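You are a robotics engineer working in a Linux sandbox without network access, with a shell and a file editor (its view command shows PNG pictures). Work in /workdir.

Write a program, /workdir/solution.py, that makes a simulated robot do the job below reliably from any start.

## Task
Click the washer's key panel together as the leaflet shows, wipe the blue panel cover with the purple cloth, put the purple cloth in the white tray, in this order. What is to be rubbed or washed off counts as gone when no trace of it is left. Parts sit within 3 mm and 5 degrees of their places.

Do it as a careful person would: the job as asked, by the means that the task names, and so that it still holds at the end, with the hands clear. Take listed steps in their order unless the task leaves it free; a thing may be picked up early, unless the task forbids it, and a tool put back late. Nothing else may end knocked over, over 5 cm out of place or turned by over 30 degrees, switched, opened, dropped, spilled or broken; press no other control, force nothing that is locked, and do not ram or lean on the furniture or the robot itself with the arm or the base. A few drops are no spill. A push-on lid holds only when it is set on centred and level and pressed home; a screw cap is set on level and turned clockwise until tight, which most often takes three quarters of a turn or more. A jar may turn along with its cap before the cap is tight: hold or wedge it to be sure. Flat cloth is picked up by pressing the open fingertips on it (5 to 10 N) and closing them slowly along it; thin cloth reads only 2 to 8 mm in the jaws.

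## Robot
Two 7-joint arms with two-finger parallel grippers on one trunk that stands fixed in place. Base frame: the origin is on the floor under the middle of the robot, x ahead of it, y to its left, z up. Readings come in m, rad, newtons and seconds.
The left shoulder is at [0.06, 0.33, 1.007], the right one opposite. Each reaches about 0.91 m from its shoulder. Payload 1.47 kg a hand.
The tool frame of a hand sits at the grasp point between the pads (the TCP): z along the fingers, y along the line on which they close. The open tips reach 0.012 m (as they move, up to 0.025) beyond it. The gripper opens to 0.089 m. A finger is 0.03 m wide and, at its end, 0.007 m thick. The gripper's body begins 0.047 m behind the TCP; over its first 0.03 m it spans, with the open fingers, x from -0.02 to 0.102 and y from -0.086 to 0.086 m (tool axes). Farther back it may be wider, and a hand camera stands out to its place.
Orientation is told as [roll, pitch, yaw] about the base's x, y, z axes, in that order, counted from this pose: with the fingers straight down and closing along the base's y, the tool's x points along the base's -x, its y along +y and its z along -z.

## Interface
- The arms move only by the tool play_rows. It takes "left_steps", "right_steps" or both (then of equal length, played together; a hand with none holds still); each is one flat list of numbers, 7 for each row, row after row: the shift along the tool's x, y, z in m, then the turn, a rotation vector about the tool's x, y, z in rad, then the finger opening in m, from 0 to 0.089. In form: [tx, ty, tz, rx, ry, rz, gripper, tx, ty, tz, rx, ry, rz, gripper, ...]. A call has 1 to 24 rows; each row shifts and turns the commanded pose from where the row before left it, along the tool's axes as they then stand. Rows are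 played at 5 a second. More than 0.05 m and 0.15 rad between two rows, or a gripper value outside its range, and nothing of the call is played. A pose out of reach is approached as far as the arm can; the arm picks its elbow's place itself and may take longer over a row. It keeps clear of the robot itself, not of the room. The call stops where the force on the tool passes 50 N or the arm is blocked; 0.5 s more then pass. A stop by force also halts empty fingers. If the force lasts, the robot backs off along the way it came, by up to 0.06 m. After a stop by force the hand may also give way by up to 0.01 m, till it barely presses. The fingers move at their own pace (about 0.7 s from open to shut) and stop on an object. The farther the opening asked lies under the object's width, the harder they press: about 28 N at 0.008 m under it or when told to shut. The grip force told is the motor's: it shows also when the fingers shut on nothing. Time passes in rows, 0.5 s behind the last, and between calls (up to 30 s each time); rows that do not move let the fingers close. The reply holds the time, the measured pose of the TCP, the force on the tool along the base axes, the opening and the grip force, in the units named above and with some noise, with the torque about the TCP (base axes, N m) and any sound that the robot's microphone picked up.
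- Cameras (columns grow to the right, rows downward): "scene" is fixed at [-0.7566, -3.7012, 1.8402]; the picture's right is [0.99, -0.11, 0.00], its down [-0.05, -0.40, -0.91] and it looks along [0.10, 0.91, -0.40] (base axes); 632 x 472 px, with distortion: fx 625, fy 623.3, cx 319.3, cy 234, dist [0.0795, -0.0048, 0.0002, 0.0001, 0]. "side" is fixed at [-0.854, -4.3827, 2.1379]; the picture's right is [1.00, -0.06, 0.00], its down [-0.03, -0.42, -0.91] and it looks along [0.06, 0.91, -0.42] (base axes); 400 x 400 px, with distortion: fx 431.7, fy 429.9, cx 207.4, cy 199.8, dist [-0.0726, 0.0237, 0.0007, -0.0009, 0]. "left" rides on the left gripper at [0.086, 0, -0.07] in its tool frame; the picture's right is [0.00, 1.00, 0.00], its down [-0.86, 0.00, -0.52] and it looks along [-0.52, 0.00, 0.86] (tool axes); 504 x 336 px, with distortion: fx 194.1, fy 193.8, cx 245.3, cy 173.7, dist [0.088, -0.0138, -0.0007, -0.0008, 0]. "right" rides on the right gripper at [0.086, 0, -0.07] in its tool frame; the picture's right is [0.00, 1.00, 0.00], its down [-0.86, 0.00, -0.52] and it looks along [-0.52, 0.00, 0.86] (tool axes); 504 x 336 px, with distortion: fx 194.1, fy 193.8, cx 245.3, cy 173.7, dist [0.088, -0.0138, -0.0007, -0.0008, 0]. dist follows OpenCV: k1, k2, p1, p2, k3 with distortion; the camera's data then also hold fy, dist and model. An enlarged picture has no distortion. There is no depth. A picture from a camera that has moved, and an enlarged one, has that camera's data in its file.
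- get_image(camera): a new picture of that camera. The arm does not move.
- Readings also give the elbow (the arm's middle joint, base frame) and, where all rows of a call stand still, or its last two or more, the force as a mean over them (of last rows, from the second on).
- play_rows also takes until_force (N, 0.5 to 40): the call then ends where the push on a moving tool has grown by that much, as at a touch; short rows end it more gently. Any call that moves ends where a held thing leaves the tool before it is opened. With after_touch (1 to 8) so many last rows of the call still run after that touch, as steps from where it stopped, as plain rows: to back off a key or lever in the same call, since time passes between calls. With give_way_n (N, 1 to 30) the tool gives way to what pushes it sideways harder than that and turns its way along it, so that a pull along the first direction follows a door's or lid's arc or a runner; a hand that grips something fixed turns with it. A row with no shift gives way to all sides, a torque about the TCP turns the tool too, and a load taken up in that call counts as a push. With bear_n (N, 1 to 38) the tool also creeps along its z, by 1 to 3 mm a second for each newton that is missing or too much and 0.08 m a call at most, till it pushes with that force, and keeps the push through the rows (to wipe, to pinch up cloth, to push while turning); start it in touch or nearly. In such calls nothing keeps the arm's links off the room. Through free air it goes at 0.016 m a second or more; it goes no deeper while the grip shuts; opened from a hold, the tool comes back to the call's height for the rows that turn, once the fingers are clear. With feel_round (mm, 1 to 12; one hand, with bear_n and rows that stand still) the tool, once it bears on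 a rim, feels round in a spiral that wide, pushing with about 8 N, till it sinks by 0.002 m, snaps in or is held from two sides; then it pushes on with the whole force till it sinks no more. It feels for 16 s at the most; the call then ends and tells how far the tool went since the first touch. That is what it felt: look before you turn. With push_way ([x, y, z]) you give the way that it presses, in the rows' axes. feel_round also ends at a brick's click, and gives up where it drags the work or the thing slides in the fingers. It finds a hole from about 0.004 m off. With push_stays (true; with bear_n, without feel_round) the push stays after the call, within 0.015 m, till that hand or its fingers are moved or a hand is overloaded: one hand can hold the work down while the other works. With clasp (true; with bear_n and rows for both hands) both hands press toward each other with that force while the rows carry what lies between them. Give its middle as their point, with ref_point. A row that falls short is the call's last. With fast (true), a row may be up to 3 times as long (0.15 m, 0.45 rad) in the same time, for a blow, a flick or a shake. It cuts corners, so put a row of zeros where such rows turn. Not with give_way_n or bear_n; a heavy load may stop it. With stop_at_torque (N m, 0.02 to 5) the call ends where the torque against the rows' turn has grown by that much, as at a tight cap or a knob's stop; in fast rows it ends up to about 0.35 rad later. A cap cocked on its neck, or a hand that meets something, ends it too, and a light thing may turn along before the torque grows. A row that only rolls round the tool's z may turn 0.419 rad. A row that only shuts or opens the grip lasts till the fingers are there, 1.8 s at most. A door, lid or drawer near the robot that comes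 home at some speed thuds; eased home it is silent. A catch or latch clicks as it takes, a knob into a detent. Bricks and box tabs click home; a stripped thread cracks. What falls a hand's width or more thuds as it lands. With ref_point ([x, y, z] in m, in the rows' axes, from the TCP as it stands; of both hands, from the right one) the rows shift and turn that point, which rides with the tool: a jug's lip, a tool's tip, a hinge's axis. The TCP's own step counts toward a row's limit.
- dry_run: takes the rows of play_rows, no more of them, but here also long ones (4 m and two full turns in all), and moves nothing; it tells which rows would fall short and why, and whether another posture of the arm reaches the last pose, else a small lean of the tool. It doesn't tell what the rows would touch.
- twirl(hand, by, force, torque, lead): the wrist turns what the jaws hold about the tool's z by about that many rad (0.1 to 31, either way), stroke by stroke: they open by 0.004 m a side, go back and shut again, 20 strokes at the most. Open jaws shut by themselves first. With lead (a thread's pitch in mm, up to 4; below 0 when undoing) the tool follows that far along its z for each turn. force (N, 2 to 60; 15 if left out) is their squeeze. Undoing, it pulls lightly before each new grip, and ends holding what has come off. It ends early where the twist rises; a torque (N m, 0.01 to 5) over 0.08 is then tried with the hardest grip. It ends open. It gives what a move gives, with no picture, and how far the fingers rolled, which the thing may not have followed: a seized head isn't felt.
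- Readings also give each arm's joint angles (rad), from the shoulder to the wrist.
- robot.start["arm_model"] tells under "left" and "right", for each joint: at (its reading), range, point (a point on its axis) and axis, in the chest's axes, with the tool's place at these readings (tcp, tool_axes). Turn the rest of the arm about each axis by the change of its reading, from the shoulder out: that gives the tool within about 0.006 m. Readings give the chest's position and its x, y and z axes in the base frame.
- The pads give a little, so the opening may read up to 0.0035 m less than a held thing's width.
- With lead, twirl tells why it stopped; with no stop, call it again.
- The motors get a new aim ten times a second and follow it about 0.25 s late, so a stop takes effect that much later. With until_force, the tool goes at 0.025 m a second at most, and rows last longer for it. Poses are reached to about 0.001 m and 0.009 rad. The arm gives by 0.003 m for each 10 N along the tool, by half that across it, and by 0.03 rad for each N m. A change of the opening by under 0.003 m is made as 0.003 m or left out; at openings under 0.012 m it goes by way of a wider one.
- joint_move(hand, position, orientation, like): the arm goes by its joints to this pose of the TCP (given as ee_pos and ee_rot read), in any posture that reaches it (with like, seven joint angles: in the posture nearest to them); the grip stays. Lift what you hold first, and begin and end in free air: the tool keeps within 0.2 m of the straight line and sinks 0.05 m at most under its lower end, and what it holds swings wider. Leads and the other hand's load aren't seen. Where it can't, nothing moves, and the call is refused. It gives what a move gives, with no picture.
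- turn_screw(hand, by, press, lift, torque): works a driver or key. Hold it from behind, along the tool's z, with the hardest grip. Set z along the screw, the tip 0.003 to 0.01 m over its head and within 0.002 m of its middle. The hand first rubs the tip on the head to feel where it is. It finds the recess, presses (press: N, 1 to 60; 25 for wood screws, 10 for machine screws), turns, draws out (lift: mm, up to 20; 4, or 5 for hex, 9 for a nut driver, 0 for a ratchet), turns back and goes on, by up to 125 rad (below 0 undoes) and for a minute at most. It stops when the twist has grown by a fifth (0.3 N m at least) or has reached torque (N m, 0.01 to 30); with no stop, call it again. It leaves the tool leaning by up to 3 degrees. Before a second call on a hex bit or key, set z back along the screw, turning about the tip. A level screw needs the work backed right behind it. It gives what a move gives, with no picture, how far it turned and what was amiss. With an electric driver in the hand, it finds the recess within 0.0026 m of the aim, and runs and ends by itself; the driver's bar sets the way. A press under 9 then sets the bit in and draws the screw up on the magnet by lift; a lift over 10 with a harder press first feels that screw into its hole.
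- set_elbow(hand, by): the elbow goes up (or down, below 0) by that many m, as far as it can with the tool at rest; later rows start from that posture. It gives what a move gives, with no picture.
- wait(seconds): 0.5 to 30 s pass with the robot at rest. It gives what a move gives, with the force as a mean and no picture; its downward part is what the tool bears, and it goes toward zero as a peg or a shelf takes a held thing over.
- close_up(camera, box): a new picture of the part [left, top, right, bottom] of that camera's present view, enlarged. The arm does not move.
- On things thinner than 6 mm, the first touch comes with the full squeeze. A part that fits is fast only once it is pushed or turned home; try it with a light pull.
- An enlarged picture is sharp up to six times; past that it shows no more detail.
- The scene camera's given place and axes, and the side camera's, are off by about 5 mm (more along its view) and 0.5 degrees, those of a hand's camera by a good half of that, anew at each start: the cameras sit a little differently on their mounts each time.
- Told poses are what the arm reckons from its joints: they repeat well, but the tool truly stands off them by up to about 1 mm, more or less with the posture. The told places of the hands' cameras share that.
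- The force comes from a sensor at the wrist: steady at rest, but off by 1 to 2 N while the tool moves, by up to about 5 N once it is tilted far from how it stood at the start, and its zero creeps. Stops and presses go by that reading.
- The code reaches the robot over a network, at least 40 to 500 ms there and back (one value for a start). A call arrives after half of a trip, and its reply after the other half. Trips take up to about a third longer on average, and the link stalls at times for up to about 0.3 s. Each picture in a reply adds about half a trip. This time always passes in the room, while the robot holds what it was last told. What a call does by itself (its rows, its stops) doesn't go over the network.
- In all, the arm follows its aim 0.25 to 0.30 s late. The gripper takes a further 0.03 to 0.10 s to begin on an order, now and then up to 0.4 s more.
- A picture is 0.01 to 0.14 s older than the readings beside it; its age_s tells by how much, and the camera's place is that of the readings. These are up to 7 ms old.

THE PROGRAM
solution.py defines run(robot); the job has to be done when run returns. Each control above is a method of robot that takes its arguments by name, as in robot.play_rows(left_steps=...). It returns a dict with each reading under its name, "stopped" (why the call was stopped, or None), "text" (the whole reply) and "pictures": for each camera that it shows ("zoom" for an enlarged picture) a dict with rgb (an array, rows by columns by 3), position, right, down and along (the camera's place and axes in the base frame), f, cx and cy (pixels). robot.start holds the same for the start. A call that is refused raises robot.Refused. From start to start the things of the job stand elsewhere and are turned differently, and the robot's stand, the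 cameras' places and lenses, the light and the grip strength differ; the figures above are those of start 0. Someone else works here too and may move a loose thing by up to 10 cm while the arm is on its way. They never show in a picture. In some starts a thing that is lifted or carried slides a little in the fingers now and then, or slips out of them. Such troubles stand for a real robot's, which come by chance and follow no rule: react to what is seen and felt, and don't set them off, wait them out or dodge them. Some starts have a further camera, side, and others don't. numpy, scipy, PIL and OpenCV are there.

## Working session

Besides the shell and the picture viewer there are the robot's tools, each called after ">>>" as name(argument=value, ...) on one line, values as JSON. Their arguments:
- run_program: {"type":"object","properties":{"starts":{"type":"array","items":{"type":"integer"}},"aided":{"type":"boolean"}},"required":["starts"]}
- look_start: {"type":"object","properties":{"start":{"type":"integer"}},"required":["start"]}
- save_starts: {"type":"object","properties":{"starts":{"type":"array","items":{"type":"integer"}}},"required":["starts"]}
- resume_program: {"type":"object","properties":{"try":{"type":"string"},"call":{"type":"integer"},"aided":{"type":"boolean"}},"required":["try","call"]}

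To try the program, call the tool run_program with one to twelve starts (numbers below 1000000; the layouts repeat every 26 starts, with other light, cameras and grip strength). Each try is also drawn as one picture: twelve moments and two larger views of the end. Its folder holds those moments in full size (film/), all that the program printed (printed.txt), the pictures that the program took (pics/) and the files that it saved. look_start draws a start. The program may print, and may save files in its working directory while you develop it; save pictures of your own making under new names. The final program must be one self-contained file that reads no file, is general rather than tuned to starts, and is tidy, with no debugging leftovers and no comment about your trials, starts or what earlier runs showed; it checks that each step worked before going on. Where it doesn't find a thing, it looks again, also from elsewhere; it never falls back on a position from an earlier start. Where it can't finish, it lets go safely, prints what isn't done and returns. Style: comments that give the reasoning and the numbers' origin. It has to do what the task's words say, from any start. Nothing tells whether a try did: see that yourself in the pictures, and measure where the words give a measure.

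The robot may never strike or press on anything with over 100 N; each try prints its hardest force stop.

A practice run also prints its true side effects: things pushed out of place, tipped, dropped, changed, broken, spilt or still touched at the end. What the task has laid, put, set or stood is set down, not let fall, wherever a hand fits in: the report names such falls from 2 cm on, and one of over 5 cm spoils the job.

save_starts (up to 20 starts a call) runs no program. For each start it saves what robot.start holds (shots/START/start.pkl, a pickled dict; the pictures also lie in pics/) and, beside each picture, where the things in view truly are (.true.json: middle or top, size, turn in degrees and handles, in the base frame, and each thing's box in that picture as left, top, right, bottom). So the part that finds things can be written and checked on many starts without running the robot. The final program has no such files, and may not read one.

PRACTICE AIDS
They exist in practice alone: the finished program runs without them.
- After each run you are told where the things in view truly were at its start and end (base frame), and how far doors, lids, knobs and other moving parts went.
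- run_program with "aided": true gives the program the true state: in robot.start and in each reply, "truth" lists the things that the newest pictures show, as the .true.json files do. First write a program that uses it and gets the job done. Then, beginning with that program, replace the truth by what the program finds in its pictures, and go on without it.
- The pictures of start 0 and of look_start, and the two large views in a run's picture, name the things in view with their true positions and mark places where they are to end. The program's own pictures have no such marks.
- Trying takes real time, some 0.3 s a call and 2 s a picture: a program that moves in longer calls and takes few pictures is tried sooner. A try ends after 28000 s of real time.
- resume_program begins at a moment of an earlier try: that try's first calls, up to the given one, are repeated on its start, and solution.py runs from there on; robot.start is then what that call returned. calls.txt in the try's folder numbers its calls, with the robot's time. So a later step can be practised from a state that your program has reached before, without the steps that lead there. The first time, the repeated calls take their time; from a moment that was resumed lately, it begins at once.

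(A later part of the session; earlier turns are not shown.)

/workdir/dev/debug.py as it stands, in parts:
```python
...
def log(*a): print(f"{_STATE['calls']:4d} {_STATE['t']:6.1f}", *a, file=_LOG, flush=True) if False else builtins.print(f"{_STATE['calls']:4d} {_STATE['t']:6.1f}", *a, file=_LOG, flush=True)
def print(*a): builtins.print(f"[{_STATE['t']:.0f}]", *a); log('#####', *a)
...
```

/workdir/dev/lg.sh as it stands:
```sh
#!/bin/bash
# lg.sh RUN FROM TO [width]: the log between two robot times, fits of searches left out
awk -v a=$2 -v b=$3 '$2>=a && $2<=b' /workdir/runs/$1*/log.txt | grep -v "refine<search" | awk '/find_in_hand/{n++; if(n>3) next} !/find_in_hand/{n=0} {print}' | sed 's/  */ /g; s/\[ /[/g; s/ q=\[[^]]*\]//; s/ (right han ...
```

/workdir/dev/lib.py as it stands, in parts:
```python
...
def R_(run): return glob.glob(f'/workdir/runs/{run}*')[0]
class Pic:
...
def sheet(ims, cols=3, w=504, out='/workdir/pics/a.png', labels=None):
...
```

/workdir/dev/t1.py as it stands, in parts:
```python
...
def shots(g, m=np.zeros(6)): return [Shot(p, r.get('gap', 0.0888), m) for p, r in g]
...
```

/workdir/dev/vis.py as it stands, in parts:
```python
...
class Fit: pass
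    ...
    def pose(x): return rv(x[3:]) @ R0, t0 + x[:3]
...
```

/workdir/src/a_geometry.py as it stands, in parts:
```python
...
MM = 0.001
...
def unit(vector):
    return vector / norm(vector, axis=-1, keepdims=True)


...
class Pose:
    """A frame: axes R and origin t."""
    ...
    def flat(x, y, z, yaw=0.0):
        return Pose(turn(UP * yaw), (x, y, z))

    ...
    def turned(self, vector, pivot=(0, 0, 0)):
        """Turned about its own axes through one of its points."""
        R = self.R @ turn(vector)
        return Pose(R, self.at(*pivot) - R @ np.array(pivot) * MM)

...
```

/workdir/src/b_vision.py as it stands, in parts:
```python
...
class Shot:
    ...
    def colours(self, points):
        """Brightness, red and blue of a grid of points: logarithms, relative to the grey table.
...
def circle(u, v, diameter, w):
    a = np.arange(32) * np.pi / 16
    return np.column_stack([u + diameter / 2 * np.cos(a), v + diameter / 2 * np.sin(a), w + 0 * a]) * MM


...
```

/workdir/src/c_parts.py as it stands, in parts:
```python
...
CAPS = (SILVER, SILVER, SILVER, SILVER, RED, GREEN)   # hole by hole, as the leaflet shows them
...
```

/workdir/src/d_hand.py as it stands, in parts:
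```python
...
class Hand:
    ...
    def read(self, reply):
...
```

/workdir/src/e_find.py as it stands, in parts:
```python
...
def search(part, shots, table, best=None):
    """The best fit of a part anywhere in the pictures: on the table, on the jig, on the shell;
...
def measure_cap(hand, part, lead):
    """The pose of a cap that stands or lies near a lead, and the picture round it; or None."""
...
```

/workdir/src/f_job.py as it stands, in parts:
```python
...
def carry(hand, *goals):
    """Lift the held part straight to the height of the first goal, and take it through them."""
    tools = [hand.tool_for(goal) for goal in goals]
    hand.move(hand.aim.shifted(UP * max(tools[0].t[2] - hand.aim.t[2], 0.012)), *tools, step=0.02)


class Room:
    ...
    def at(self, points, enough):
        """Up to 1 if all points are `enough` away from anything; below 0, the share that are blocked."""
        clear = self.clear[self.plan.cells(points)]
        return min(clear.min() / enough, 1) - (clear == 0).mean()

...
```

View /workdir/pics/a.png

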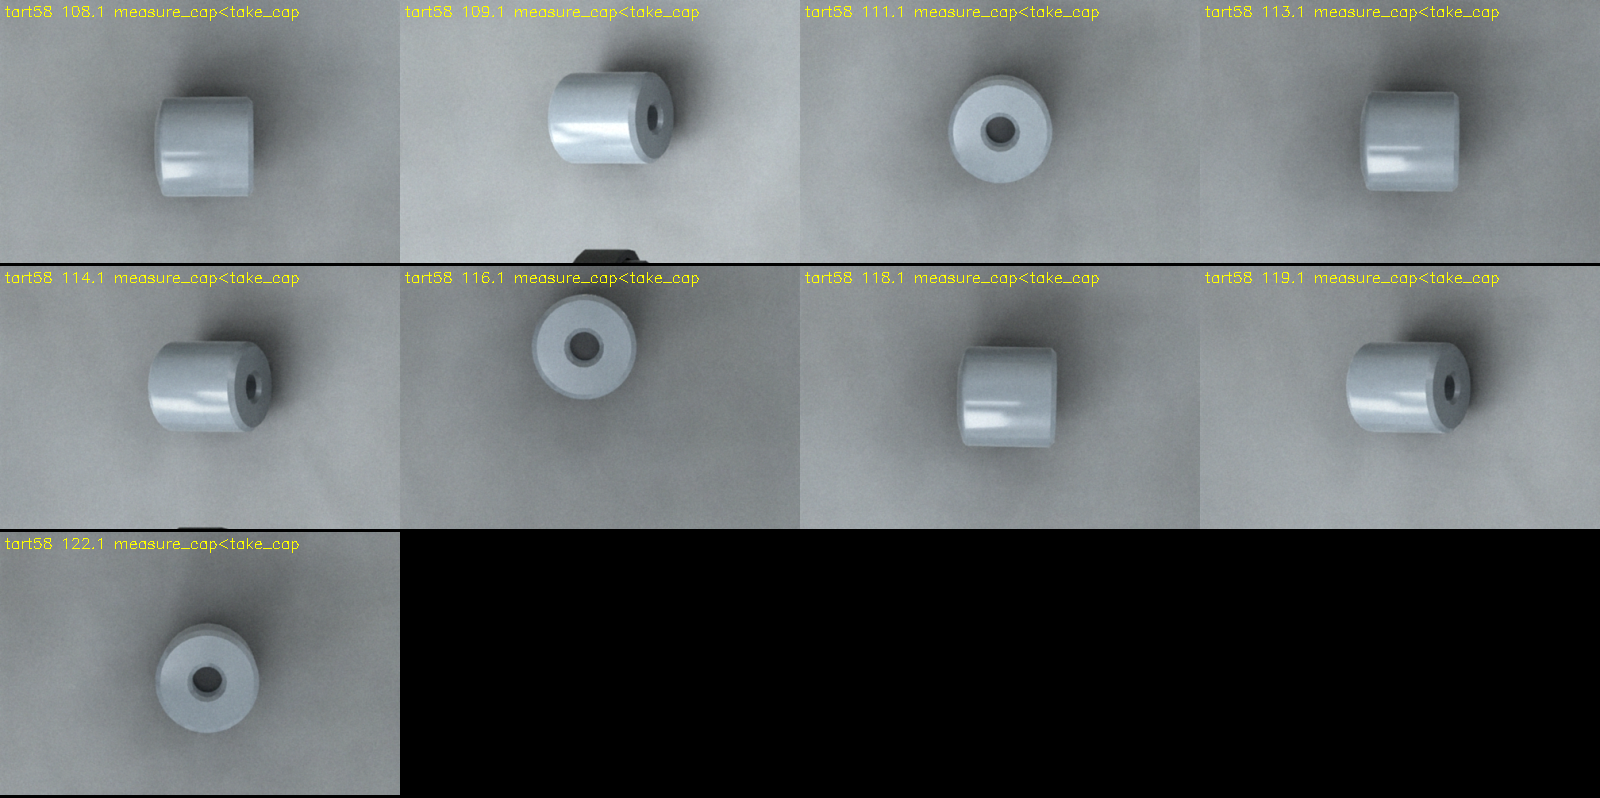

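```bash
cd /workdir && cat > dev/capset.py <<'E'
exec(open('/workdir/dev/lib.py').read())
import re
def capviews(pattern):
    "(run, part, [pic numbers], lead) for each call of measure_cap"
    for run in sorted(glob.glob(f'/workdir/runs/{pattern}*')):
        run = run.split('/')[-1]; hole = 0; group = []; lines = open(R_(run)+'/log.txt').read().split('\n')
        for i, l in enumerate(lines):
            m = re.search(r'Done: the \w+ cap in hole (\d)', l)
            if m: hole = int(m.group(1))
            m = re.search(r'PIC (\d+) right measure_cap', l)
            if m:
                nfit = 0
                while 'fit ' in lines[i+1+nfit]: nfit += 1
                if nfit == 1 and group: group[2].append(int(m.group(1))); continue
                if group: yield group
                group = [run, CAPS[hole], [int(m.group(1))], None] if nfit > 1 else []
                if group: group[3] = Pose.flat(*np.array(re.search(r'\[([^\]]*)\]', lines[i+1]).group(1).split(), float)*MM)
        if group: yield group
class FakeHand(Hand):
    def __init__(s, run, pics):
        s.pics = [Pic(run, n) for n in pics]; s.table = s.pics[0].table; s.shoulder = np.array([0.06, -0.33, 1.007]); s.side = 'right'; s.seen = []
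    def travel(s, *a): pass
    def look_at(s, *a):
        p = s.pics[min(len(s.seen), len(s.pics)-1)]; s.seen.append(p); return p.shots
E
cat > dev/t23.py <<'E'
exec(open('/workdir/dev/capset.py').read())
ims, labels = [], []
for run, part, pics, lead in capviews('03[45]_'):
    if len(pics) < 2: continue
    h = FakeHand(run, pics); lead = Pose.flat(*lead.t[:2], h.table if lead.t[2] < 0.76 else lead.t[2])
    r = measure_cap(h, part, lead)
    if not r: print(run, pics, None); continue
    cap = r[0]; shot = h.seen[-1].shots[1]
    flipped = cap.R[:,2] @ (shot.pose.t - cap.at(w=10)) < 0
    c = cap.turned([np.pi*flipped,0,0], (0,0,10))
    g = np.stack(np.meshgrid(np.arange(-12,12.1,.25), np.arange(-12,12.1,.25), [20]), -1)[:,:,0]*MM
    L = shot.colours(c.carry(g))[...,0]
    s, rim = (shot.colours(c.carry(circle(0, 0, size, 20))[None])[..., 0].mean() for size in (3, 13))
    ang = np.degrees(np.arccos(unit(shot.pose.t - c.at(w=20)) @ c.R[:,2]))
    im = np.clip(128 + 128*(L - np.median(L)), 0, 255).astype(np.uint8); ims.append(cv2.cvtColor(im, cv2.COLOR_GRAY2BGR)); labels.append(f'{run[-2:]}/{pics[1]} {s-rim:.2f} {ang:.0f}')
sheet(ims, 8, 200, labels=labels); print(len(ims))
E
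time python dev/t23.py
```

```text
42
real	0m12.830s
user	0m12.317s
sys	0m0.707s
```

View /workdir/pics/a.png

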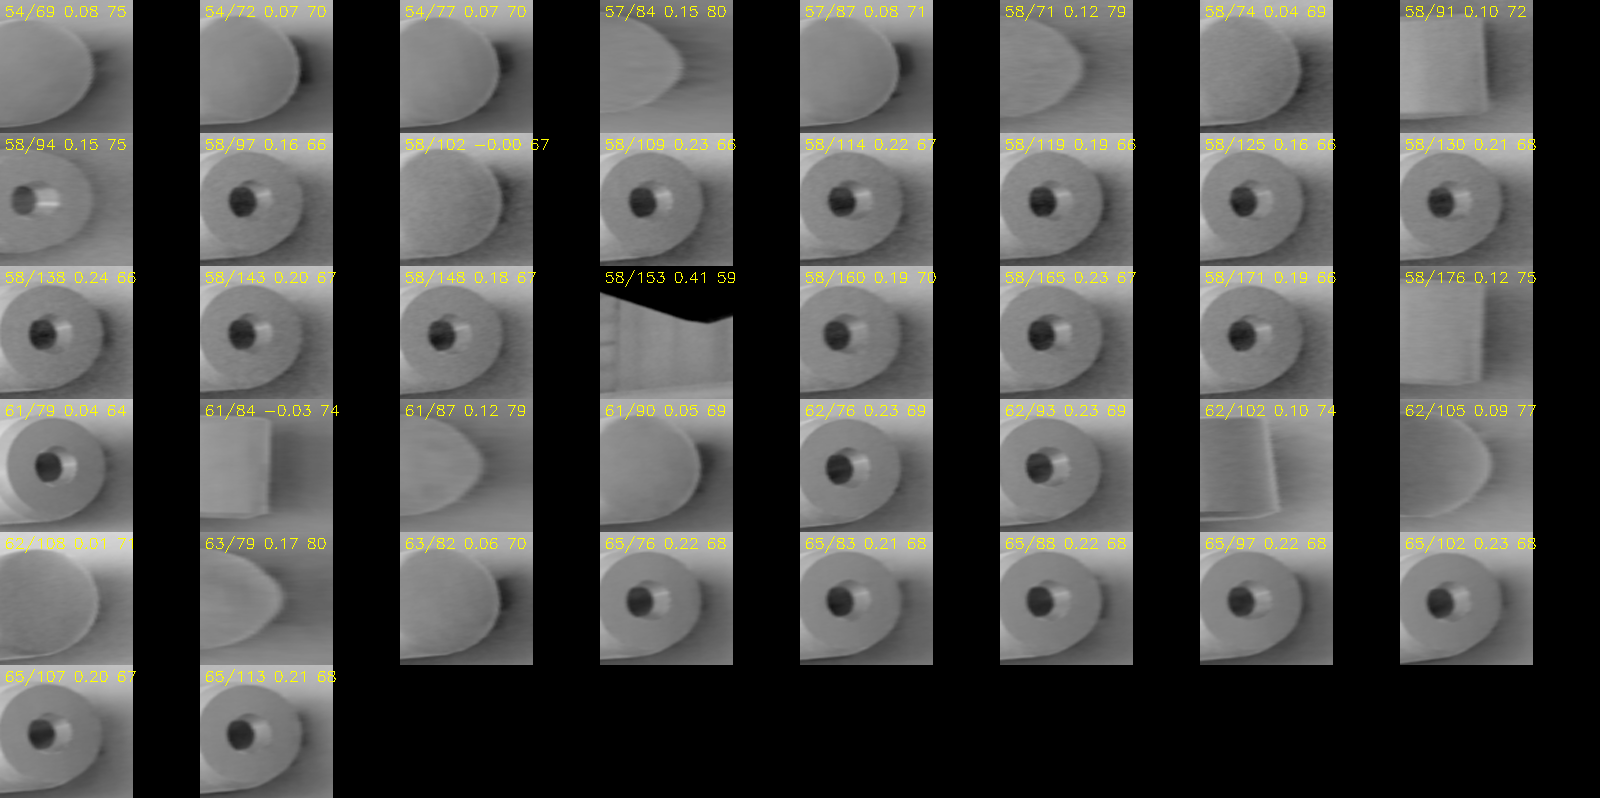

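```bash
cd /workdir && dev/lg.sh 035_start62 900 947 200 | grep -v "fit other measure_cap" | cut -c1-150 | grep -E "PIC|bear|touch|find_in|####|wiggle"; dev/lg.sh 035_start65 1140 1264 200 | grep -v "fit other measure_cap" | cut -c1-160| grep -E "PIC.*(measure_cap|insert)|touch<feel|snap|####"; dev/lg.sh 035_start65 1239 1264 200 | grep bear | cut -c1-160
```

```text
 481 907.3 PIC 95 right measure_cap<take_cap [(332, 504)]
 483 911.5 R touch<take n=6 p=[591.4 -21.2 778.3] a=[0. 24.1 0.1] d=[0.5 -0.1 0.1] gap=31.5 F=[-0.1 -0.6 0. ] e=-0.21
 489 918.6 PIC 96 right insert_cap<fit_cap [(332, 504), (332, 504)]
 489 918.6 fit cap find_in_hand<insert_cap [756.4 -52.6 788.4] [-1. 13.3 -0.8] moved [-3. -1.9 -1.3] [-1. 13.3 -0.8] share 0.67 lost 0 n 68
 489 918.6 fit cap find_in_hand<insert_cap [761.9 -50.3 786.9] [4.6 -3.1 0.3] moved [2.5 0.4 0.2] [4.6 -3.1 0.3] share 0.82 lost 0 n 75
 491 922.7 R touch<insert_cap n=7 p=[759.6 -48.2 816.2] a=[1.4 21.1 -4.7] d=[0. 0. 0.] gap=20.0 F=[0. -0.6 0.5] e=-0.22 stopped in row 7 
 496 931.0 R touch<feel_for n=22 p=[763.7 -49.5 824.2] a=[0.3 23.8 -0.4] d=[0. 0. 0.] gap=0.0 F=[0.1 -0.2 0.7] e=-0.23 stopped in row 7 
 498 933.8 R bear<press_home n=5 p=[763.7 -49.5 823.8] a=[0.2 24.2 -0.2] d=[1.6 0.2 4.3] gap=0.0 F=[1.4 0.2 4.5] e=-0.23
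 499 935.4 R bear<press_home n=5 p=[763.6 -48.6 823.3] a=[-0.1 24.5 0.2] d=[2. 1. 7.8] gap=0.0 F=[2.1 0.9 7.1] e=-0.23
 500 937.0 R bear<press_home n=5 p=[764.4 -48.2 822.9] a=[-0.1 24.7 0.2] d=[3.3 1. 12.4] gap=0.0 F=[2.5 0.4 10.5] e=-0.23
 501 938.6 R bear<press_home n=5 p=[766.1 -47.6 822.2] a=[-0.2 25.1 0.4] d=[5.4 1.7 17.4] gap=0.0 F=[3.1 0.5 15.2] e=-0.23
 502 940.2 R bear<press_home n=5 p=[767.4 -47.4 821.2] a=[-0.2 25.6 0.5] d=[6.6 1.8 21.1] gap=0.0 F=[5.4 0.5 17.5] e=-0.23
 503 941.8 R bear<press_home n=5 p=[771.7 -47.8 819. ] a=[-0.3 26.1 0.6] d=[9.7 1.6 24.6] gap=0.0 F=[9.3 1.2 19.6] e=-0.23
 504 944.8 R bear<press_home n=12 p=[774.7 -46.7 817.8] a=[0.2 23.8 -0.3] d=[0.3 -0.9 0.4] gap=0.0 F=[0.6 -0.7 1.3] e=-0.22
 505 946.2 ##### Done: the silver cap in hole 4
 624 1150.0 PIC 115 right measure_cap<take_cap [(332, 504)]
 632 1161.3 PIC 116 right insert_cap<fit_cap [(332, 504), (332, 504)]
 639 1174.7 R touch<feel_for n=22 p=[764.7 -49.7 824.4] a=[0.2 24.2 -0.2] d=[0. 0. 0.] gap=0.0 F=[0. -0.6 1.3] e=-0.23 stopped in row 7 
 648 1190.8 ##### the silver cap does not snap
 654 1198.6 R touch<feel_for n=22 p=[763.2 -50.2 823.5] a=[-0.2 23.9 0.2] d=[0. 0. 0.] gap=0.0 F=[0.1 0.2 1.4] e=-0.23 stopped in row 10
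 663 1214.4 ##### the silver cap does not snap
 669 1222.5 R touch<feel_for n=22 p=[764.7 -49.9 822. ] a=[-0.2 23.9 0.1] d=[0. 0. 0.] gap=0.0 F=[0.1 -0.2 1.5] e=-0.23 stopped in row 11
 678 1238.6 ##### the silver cap does not snap
 684 1246.8 R touch<feel_for n=22 p=[764.6 -50.8 822.3] a=[0.1 24.1 -0.2] d=[0. 0. 0.] gap=0.0 F=[0. -0.4 1.4] e=-0.23 stopped in row 11
 693 1262.9 ##### Done: the silver cap in hole 4
 686 1249.8 R bear<press_home n=5 p=[763.6 -51.1 822.1] a=[0.1 24.4 0. ] d=[0.5 0.3 4.2] gap=0.0 F=[1. 0.2 4.5] e=-0.23
 687 1251.5 R bear<press_home n=5 p=[763.6 -50.9 821.8] a=[-0. 24.7 0.1] d=[1.6 0.9 8.8] gap=0.0 F=[1.3 -0.4 9.2] e=-0.23
 688 1253.2 R bear<press_home n=5 p=[763.9 -51. 821.6] a=[0. 25. 0.3] d=[2.6 1.5 12.7] gap=0.0 F=[1.2 -0.1 12.6] e=-0.23
 689 1254.9 R bear<press_home n=5 p=[764.8 -51.3 821.3] a=[-0.1 25.3 0.4] d=[4.5 1.8 17.1] gap=0.0 F=[2. -0.1 15.8] e=-0.23
 690 1256.6 R bear<press_home n=5 p=[766.3 -51.8 820.7] a=[-0.2 25.9 0.6] d=[6.7 2.1 21.9] gap=0.0 F=[4.9 0. 19. ] e=-0.23
 691 1258.3 R bear<press_home n=5 p=[769.4 -52.4 819.2] a=[-0.4 26.4 0.8] d=[8.8 2.3 25.5] gap=0.0 F=[8. 0.6 21.2] e=-0.23
 692 1261.4 R bear<press_home n=12 p=[772.3 -51.7 819. ] a=[-0. 24.4 -0.1] d=[0.1 0.2 2.1] gap=0.0 F=[1.6 0.2 3.2] e=-0.23
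```

```bash
cd /workdir && cat src/a_geometry.py src/b_vision.py
```

```text
"""Click the washer's key panel together, wipe its cover, and lay the cloth in the tray.

The leaflet's order: circuit board on the shell's two pins, display on the board's header,
cover on the shell, four silver caps in the first four holes, then red (POWER) and green (START).

Only the hand cameras are used. A part is first found by its colour, then measured by fitting
a model of its edges. Each hand measures its own targets, so that the small errors of its arm
cancel between the thing it holds and the place where that thing goes.

Poses are in metres in the base frame. Figures on a part are in millimetres in its own frame:
u along it (from the display's end to the keys' end), v across it, w up from its underside.
"""
from itertools import chain

import cv2
import numpy as np
from scipy.optimize import least_squares
from scipy.spatial import ConvexHull
from scipy.spatial.transform import Rotation

MM = 0.001
DEG = np.pi / 180
UP = np.array([0.0, 0.0, 1.0])
norm = np.linalg.norm


class Trouble(Exception):
    """A step cannot be finished; the text says why."""


# ---------------------------------------------------------------------------------- geometry

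def turn(vector):
    return Rotation.from_rotvec(vector).as_matrix()


def turn_of(matrix):
    return Rotation.from_matrix(matrix).as_rotvec()


def unit(vector):
    return vector / norm(vector, axis=-1, keepdims=True)


def wrap(angle):
    return (angle + np.pi) % (2 * np.pi) - np.pi


class Pose:
    """A frame: axes R and origin t."""

    def __init__(self, R=np.eye(3), t=(0, 0, 0)):
        self.R, self.t = np.array(R, float), np.array(t, float)

    @staticmethod
    def flat(x, y, z, yaw=0.0):
        return Pose(turn(UP * yaw), (x, y, z))

    def __matmul__(self, other):
        return Pose(self.R @ other.R, self.t + self.R @ other.t)

    def inverse(self):
        return Pose(self.R.T, -self.R.T @ self.t)

    def carry(self, points):
        return points @ self.R.T + self.t

    def at(self, u=0, v=0, w=0):
        return self.carry(np.array([u, v, w]) * MM)

    def moved(self, u=0, v=0, w=0):
        return Pose(self.R, self.at(u, v, w))

    def shifted(self, step):
        return Pose(self.R, self.t + step)

    def turned(self, vector, pivot=(0, 0, 0)):
        """Turned about its own axes through one of its points."""
        R = self.R @ turn(vector)
        return Pose(R, self.at(*pivot) - R @ np.array(pivot) * MM)

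    def levelled(self):
        return Pose.flat(*self.t, self.yaw)

    def place_of(self, point):
        """(u, v, w) of a point of the base frame."""
        return (point - self.t) @ self.R / MM

    def near(self, other, distance, angle=np.pi):
        return norm(self.t - other.t) <= distance and norm(turn_of(self.R.T @ other.R)) <= angle

    @property
    def yaw(self):
        return np.arctan2(self.R[1, 0], self.R[0, 0])

    @property
    def slant(self):
        return np.arccos(np.clip(self.R[2, 2], -1, 1))


# ------------------------------------------------------------------------- the gripper's shape

FINGERS_DOWN = np.diag([1.0, -1.0, -1.0])   # with the camera on the far side of the fingers
CAMERA = Pose(turn(turn_of([[0, -0.856, -0.517], [1, 0, 0], [0, -0.517, 0.856]])), (0.086, 0, -0.07))
WIDE_OPEN = 0.089


def attitude(heading=0.0, tilt=0.0, lean=0.0):
    """Tool axes: the camera's side faces the heading, and the fingers tilt toward it.

    The tilt is about the line on which the fingers close, so the pads stay upright. At 31
    degrees the camera looks straight down. A lean tips the pads too and only serves reach.
    """
    return Rotation.from_euler("ZYX", [heading, -tilt, lean]).as_matrix() @ FINGERS_DOWN


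def angles_of(R):
    return Rotation.from_matrix(R @ FINGERS_DOWN).as_euler("ZYX") * [1, -1, 1]


def tip_reach(gap):
    """How far the tips stand beyond the TCP: they swing on 55 mm links, from 12 to 25 mm."""
    return np.sqrt(0.055 ** 2 - (gap / 2 - 0.0089) ** 2) - 0.030


def fingers_at(point, R, gap):
    """Tool pose that puts the lowest edge of the tilted, 30 mm wide fingers at a point."""
    side = 0.015 * np.clip(-R[2, 0] / 0.05, -1, 1)
    return Pose(R, point - R @ [side, 0, tip_reach(gap)])


# Balls (x, y, z, radius) round the fingers, the gripper's body, the camera and the wrist.
BULK = np.array([(0, y, z, 0.03) for y, z in ((0.035, 0), (-0.035, 0), (0.06, -0.06), (-0.06, -0.06))]
                + [(0.08, 0, -0.075, 0.035), (0, 0, -0.247, 0.05)])
WORKSPACE = 0.53    # how far to the left the hand may go: there the table ends at a wall


def side_room(tool):
    return WORKSPACE - (tool.carry(BULK[:, :3])[:, 1] + BULK[:, 3]).max()


def camera_over(point, distance, heading=0.0, tilt=31 * DEG):
    """Tool pose from which the camera looks at a point."""
    R = attitude(heading, tilt)
    return Pose(R, point - R @ (CAMERA.t + distance * CAMERA.R[:, 2]))


# ---------------------------------------------------------------------------------- pictures

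class Shot:
    """One picture of a hand camera, with the camera's corrected pose."""

    def __init__(self, picture, gap, mount, tint):
        self.rgb = picture["rgb"].astype(np.float32)
        self.focal = np.array([picture["f"], picture.get("fy", picture["f"])])
        self.centre = np.array([picture["cx"], picture["cy"]])
        self.lens = np.array(picture.get("dist", np.zeros(5)), float)
        axes = np.column_stack([picture["right"], picture["down"], picture["along"]])
        self.told = Pose(turn(turn_of(axes)), picture["position"])
        self.pose = self.told @ mount
        self.tint = tint
        self.channels = {"any": self.rgb}
        # The fingers and the gripper's body hide part of the view: keep their outlines.
        tip = tip_reach(gap)
        profile = ((-1, 1), (9, 1), (-1, -60), (22, -30), (40, -45), (45, -60))
        bodies = [[(x, side * (gap / 2 + y * MM), tip + z * MM) for x in (-0.016, 0.016) for y, z in profile]
                  for side in (1, -1)]
        bodies.append([(x, y, z) for x in (-0.02, 0.025) for y in (-0.1, 0.1) for z in (-0.044, -0.06)])
        self.hidden = []
        for body in bodies:
            q = (CAMERA @ mount).inverse().carry(np.array(body))
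            self.hidden.append(ConvexHull(q[:, :2] / q[:, 2:]).equations)

    def rays(self, points):
        q = (points - self.pose.t) @ self.pose.R
        return q[..., :2] / np.maximum(q[..., 2:], 1e-3), q[..., 2]

    def project(self, points):
        x, y = np.moveaxis(self.rays(points)[0], -1, 0)
        k1, k2, p1, p2, _ = self.lens
        r2 = np.minimum(x * x + y * y, 3.5)   # beyond the picture's corner the lens formula folds back
        k = 1 + k1 * r2 + k2 * r2 * r2
        bent = np.stack([x * k + 2 * p1 * x * y + p2 * (r2 + 2 * x * x),
                         y * k + p1 * (r2 + 2 * y * y) + 2 * p2 * x * y], -1)
        return bent * self.focal + self.centre

    def sees(self, points, margin=0.0):
        rays, depth = self.rays(points)
        pixels = self.project(points)
        seen = (depth > 0.02) & ((pixels > 4) & (pixels < np.array(self.rgb.shape[1::-1]) - 5)).all(-1)
        for outline in self.hidden:
            seen &= (rays @ outline[:, :2].T + outline[:, 2]).max(-1) > margin / np.maximum(depth, 0.02)
        return seen

    def channel(self, name):
        if name not in self.channels:
            self.channels[name] = self.rgb @ np.array(CONTRASTS[name], np.float32)
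        return self.channels[name]

    def colours(self, points):
        """Brightness, red and blue of a grid of points: logarithms, relative to the grey table.

        Ratios to the table take out the colour cast and the exposure of each camera.
        """
        pixels = self.project(points).astype(np.float32)
        soft = cv2.GaussianBlur(self.rgb, (0, 0), 0.6)
        r, g, b = np.moveaxis(np.log(cv2.remap(soft, pixels[..., 0], pixels[..., 1], cv2.INTER_LINEAR) + 8), -1, 0)
        return np.stack([(r + g + b) / 3, r - g, b - g], -1) - self.tint


# Mixes of red, green and blue in which a shape is brighter than what lies round it.
CONTRASTS = {"light": (1 / 3, 1 / 3, 1 / 3), "dark": (-1 / 3, -1 / 3, -1 / 3),
             "green": (-0.5, 1, -0.5), "not green": (0.5, -1, 0.5),
             "blue": (-1, 0, 1), "not blue": (1, 0, -1), "dark or not blue": (0.7, 0, -1)}


# -------------------------------------------------------------------- measuring by the edges

def rectangle(u, v, length, width, w):
    return np.array([(u + a * length / 2, v + b * width / 2, w)
                     for a, b in ((-1, -1), (1, -1), (1, 1), (-1, 1))]) * MM


def circle(u, v, diameter, w):
    a = np.arange(32) * np.pi / 16
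    return np.column_stack([u + diameter / 2 * np.cos(a), v + diameter / 2 * np.sin(a), w + 0 * a]) * MM


class Shape:
    """One outline on a part: a flat loop, or the silhouette of the body spanned by several."""

    def __init__(self, contrast, *loops):
        self.contrast, self.solid, self.corners = contrast, len(loops) > 1, np.vstack(loops)
        self.length = np.ptp(self.corners[:, 0])

    def outline(self, eye):
        """Evenly spaced points of the outline as seen from a point, with its direction there."""
        corners = self.corners
        if self.solid:
            axis = unit(np.clip(eye, corners.min(0), corners.max(0)) - eye + 1e-9)
            across = unit(np.cross(axis, [0.31, 0.83, 0.46]))
            rays = corners - eye
            seen = np.column_stack([rays @ across, rays @ np.cross(across, axis)])
            corners = corners[ConvexHull(seen / np.maximum(rays @ axis, 1e-6)[:, None]).vertices]
        sides = np.roll(corners, -1, 0) - corners
        ends = np.r_[0, np.cumsum(norm(sides, axis=1))]
        count = max(16, int(ends[-1] / (2 * MM if self.length > 0.05 else MM)))
        along = (np.arange(count) + 0.5) * ends[-1] / count
        i = np.searchsorted(ends, along) - 1
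        return corners[i] + unit(sides[i]) * (along - ends[i])[:, None], unit(sides[i])


def find_edges(shapes, pose, shot, reach):
    """For each visible outline point, the best edge of the picture within reach across it."""
    found = []
    eye = pose.inverse().carry(shot.pose.t)
    for number, shape in enumerate(shapes):
        points, directions = shape.outline(eye)
        seen = shot.sees(pose.carry(points), 0.7 * reach)
        if seen.sum() < 2:
            continue
        points, directions = points[seen], directions[seen]
        pixels = shot.project(pose.carry(points))
        along = unit(shot.project(pose.carry(points + 1e-4 * directions)) - pixels)
        across = np.column_stack([-along[:, 1], along[:, 0]])
        scale = shot.focal[0] / shot.rays(pose.carry(points))[1]
        span = np.maximum(reach * scale, 2.0)[:, None]
        half = int(min(np.ceil(2 * span.max()), 40))
        offsets = np.linspace(-1, 1, 2 * half + 1) * span
        image = shot.channel(shape.contrast)

        def sample(offset):
            places = [(pixels[:, None] + across[:, None] * offset[..., None] + side * along[:, None])
                      .astype(np.float32) for side in (-1.5, 0, 1.5)]
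            return np.mean([cv2.remap(image, q[..., 0], q[..., 1], cv2.INTER_CUBIC,
                                      borderMode=cv2.BORDER_REPLICATE) for q in places], 0)

        width = np.maximum(0.75, span / half)
        step = sample(offsets - width) - sample(offsets + width)
        if step.ndim == 3:
            step = np.sqrt((step ** 2).mean(-1))
        peak = (step[:, 1:-1] >= step[:, :-2]) & (step[:, 1:-1] >= step[:, 2:])
        merit = step[:, 1:-1] * np.exp(-0.5 * (offsets[:, 1:-1] / span) ** 2)
        row, best = np.arange(len(points)), np.argmax(np.where(peak, merit, -1e3), 1) + 1
        before, top, after = step[row, best - 1], step[row, best], step[row, best + 1]
        between = np.clip(0.5 * (before - after) / np.minimum(before - 2 * top + after, -1e-6), -1, 1)
        offset = offsets[row, best] + between * span[:, 0] / half
        strength = np.where(peak[row, best - 1] & (top > 3), top, 0)   # 3 grey levels: the grain
        # The two ends of a long outline count as features of their own.
        end = np.sign(points[:, 0]) * (abs(directions[:, 1]) > 0.7) * (shape.length > 0.15)
        found.append((points, pixels + across * offset[:, None], across, scale, strength, 3 * number + end))
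    return [np.concatenate(column) for column in zip(*found)]


class Fit:
    """The pose at which a part's outlines lie best on the edges of some pictures.

    slack: how far the pose may be off in u, v, w (mm) and about these axes through the pivot
    (degrees). reaches: how far (mm) edges are looked for, round after round.
    share: the part of the visible outline that ends up on an edge. A right pose has 0.7 to 1, a
    wrong one under 0.4, unless it is merely shifted along a row of like features; then an end
    and a feature of the row find no edges, and count as `lost` (one alone may just be hidden).
    closeness: like share, but to 0.15 mm; it ranks poses whose outlines differ only a little.
    """

    def __init__(self, shapes, start, shots, slack, reaches=(5, 3, 1.5, 0.8), pivot=(0, 0, 0)):
        self.pose, self.share, self.closeness, self.count, self.lost = start, 0.0, 0.0, 0, 0
        prior = np.diag((np.array(slack) * np.repeat([MM, DEG], 3)) ** -2)
        x = np.zeros(6)

        def pose_of(change):
            return start.turned(change[3:], pivot).shifted(start.R @ change[:3])

        def misses(change):
            pose = pose_of(change)
            return np.concatenate([((shot.project(pose.carry(e[0])) - e[1]) * e[2]).sum(1) / e[3]
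                                   for shot, e in edges])

        for reach in reaches:
            edges = [(shot, find_edges(shapes, pose_of(x), shot, reach * MM)) for shot in shots]
            edges = [(shot, e) for shot, e in edges if e]
            if not edges:
                return
            scale, strength, feature = (np.concatenate([e[i] for _, e in edges]) for i in (3, 4, 5))
            noise = np.hypot(0.25 / scale, 0.05 * MM)   # a quarter pixel, and the model's own error
            for i, narrow in enumerate((0.6, 0.4, 0.3, 0.2, 0.2)):
                miss = misses(x)
                if i % 3 == 0:
                    slope = np.column_stack([(misses(x + 1e-5 * d) - miss) / 1e-5 for d in np.eye(6)])
                stray = miss / np.maximum(narrow * reach * MM, 1.5 * noise)
                weight = np.minimum(strength / 12, 1) / (2 * noise * (1 + stray ** 2)) ** 2
                self.information = slope.T @ (slope * weight[:, None])
                x = x - np.linalg.solve(self.information + prior, slope.T @ (weight * miss) + prior @ x)
        miss = np.where(strength > 0, np.abs(misses(x)), 1)
        met = miss < np.maximum(0.4 * MM, 0.6 / scale)
        self.closeness = np.exp(-0.5 * (miss / (0.15 * MM)) ** 2).mean()
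        self.pose, self.share, self.count = pose_of(x), met.mean(), int(met.sum())
        features = (met[feature == k] for k in set(feature))
        self.lost = sum(len(points) >= 14 and points.mean() < 0.3 for points in features)

    @property
    def sure(self):
        return self.share > 0.55 and self.lost < 2 and self.count >= 40


def camera_mount(sightings):
    """Where a camera really sits on its hand, from one thing at rest seen from several sides.

    sightings: (camera pose as told, Fit made with that pose). Returns the correction, the
    thing's pose, and the largest miss in units of what the fit and the arm (0.3 mm, 0.1
    degrees between postures) leave open.
    """
    weights = []
    for camera, seen in sightings:
        lever = np.eye(6)
        lever[:3, 3:] = np.cross(seen.pose.t - (camera @ CAMERA.inverse()).t, np.eye(3))
        axes = np.kron(np.eye(2), seen.pose.R)
        spread = 9 * axes @ np.linalg.inv(seen.information + np.eye(6)) @ axes.T
        spread += lever @ np.diag(np.repeat([0.3 * MM, 0.1 * DEG], 3) ** 2) @ lever.T
        weights.append(np.linalg.cholesky(np.linalg.inv(spread)).T)

    def unpack(x):
        first = sightings[0][1].pose
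        return Pose(turn(x[3:6]), x[:3]), Pose(turn(x[9:]) @ first.R, first.t + x[6:9])

    def misses(x):
        mount, thing = unpack(x)
        out = []
        for (camera, seen), weight in zip(sightings, weights):
            looks = camera @ (camera @ mount).inverse() @ thing
            out.append(weight @ np.r_[looks.t - seen.pose.t, turn_of(looks.R @ seen.pose.R.T)])
        return np.r_[np.concatenate(out), x[:3] / (5 * MM), x[3:6] / (0.6 * DEG)]   # the mount's stated error

    best = least_squares(misses, np.zeros(12), x_scale=1e-3)
    return (*unpack(best.x), np.abs(best.fun).max())


# ------------------------------------------------------------------------- finding by colour

def ramp(value, zero, one):
    return np.clip((value - zero) / (one - zero), 0, 1)


def disc(size):
    return cv2.getStructuringElement(cv2.MORPH_ELLIPSE, (size, size))


def hue_like(colours, hue, spread, least):
    """1 where a colour has this hue (degrees in the red-blue plane) and at least this strength."""
    red, blue = colours[..., 1], colours[..., 2]
    off = wrap(np.arctan2(blue, red) - hue * DEG) / (spread * DEG)
    return np.exp(-off ** 4) * ramp(np.hypot(red, blue), 0.8 * least, 1.2 * least)


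def pale_like(colours, blueness):
    """1 where a colour is light and only just bluer (below 0: warmer) than the table."""
    light, red, blue = np.moveaxis(colours, -1, 0)
    share = (blue - red) / blueness
    return ramp(share, 0.25, 0.6) * ramp(share, 2, 1.5) * ramp(light, -0.3, -0.1) * ramp(abs(red + blue), 0.12, 0.08)


class Plan:
    """A picture laid flat on a level plane, 2 mm to the cell, over all the table within reach."""

    CELL = 2 * MM

    def __init__(self, shot, height):
        x, y = np.meshgrid(np.arange(0.49, 1.06, self.CELL), np.arange(-0.56, 0.56, self.CELL), indexing="ij")
        self.shot, self.points = shot, np.stack([x, y, height + 0 * x], -1)
        self.seen = shot.sees(self.points, 2 * MM)
        self.colours = shot.colours(self.points)

    def cells(self, points):
        index = np.round((points[..., :2] - self.points[0, 0, :2]) / self.CELL).astype(int)
        return tuple(np.moveaxis(np.clip(index, 0, np.array(self.seen.shape) - 1), -1, 0))

    def matches(self, part, count):
        """Likely places of a part, best first: its colour inside its outline, and none just outside.

        Unseen cells count neither way, so a part that is half hidden is still placed rightly.
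        """
        vote = ((part.colour(self.colours) - 0.35) * self.seen).astype(np.float32)
        half = np.array(part.size[:2]) / 2
        reach = int((norm(half) + 10) * MM / self.CELL)
        x, y = np.mgrid[-reach:reach + 1, -reach:reach + 1] * self.CELL / MM
        round_part = half[0] == half[1]
        yaws = [0.0] if round_part else np.arange(0, np.pi, 8 / half[0])   # the ends move 8 mm a step
        best, best_yaw = np.full(vote.shape, -1.0), np.zeros(vote.shape)
        for yaw in yaws:
            u, v = x * np.cos(yaw) + y * np.sin(yaw), y * np.cos(yaw) - x * np.sin(yaw)
            beyond = np.hypot(u, v) - half[0] if round_part else np.maximum(abs(u) - half[0], abs(v) - half[1])
            inside, outside = beyond < 0, (beyond > 2) & (beyond < 9)
            pattern = (inside / inside.sum() - 0.6 * outside / outside.sum()).astype(np.float32)
            score = cv2.filter2D(vote, -1, pattern, borderType=cv2.BORDER_CONSTANT)
            best_yaw[score > best] = yaw
            best = np.maximum(best, score)
        places = []
        while len(places) < count and best.max() > 0.2:
            cell = np.unravel_index(np.argmax(best), best.shape)
            places.append((best[cell], Pose.flat(*self.points[cell], best_yaw[cell])))
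            best[norm(self.points - self.points[cell], axis=-1) < max(2 * half[1], half[0]) * MM] = -1
        return places

    def room(self, centre=UP, radius=0.0):
        """For each cell, the distance to the nearest one that is not seen to be bare table.
        What is within the radius of the centre does not count."""
        soft = cv2.GaussianBlur(self.colours, (0, 0), 1)
        bare = self.seen & (norm(soft[..., 1:], axis=-1) < 0.05) & (soft[..., 0] > -0.5) & (soft[..., 0] < 0.35)
        bare |= norm((self.points - centre)[..., :2], axis=-1) < radius
        bare = cv2.medianBlur(bare.astype(np.uint8), 3)
        return cv2.distanceTransform(bare, cv2.DIST_L2, 5) * self.CELL
```

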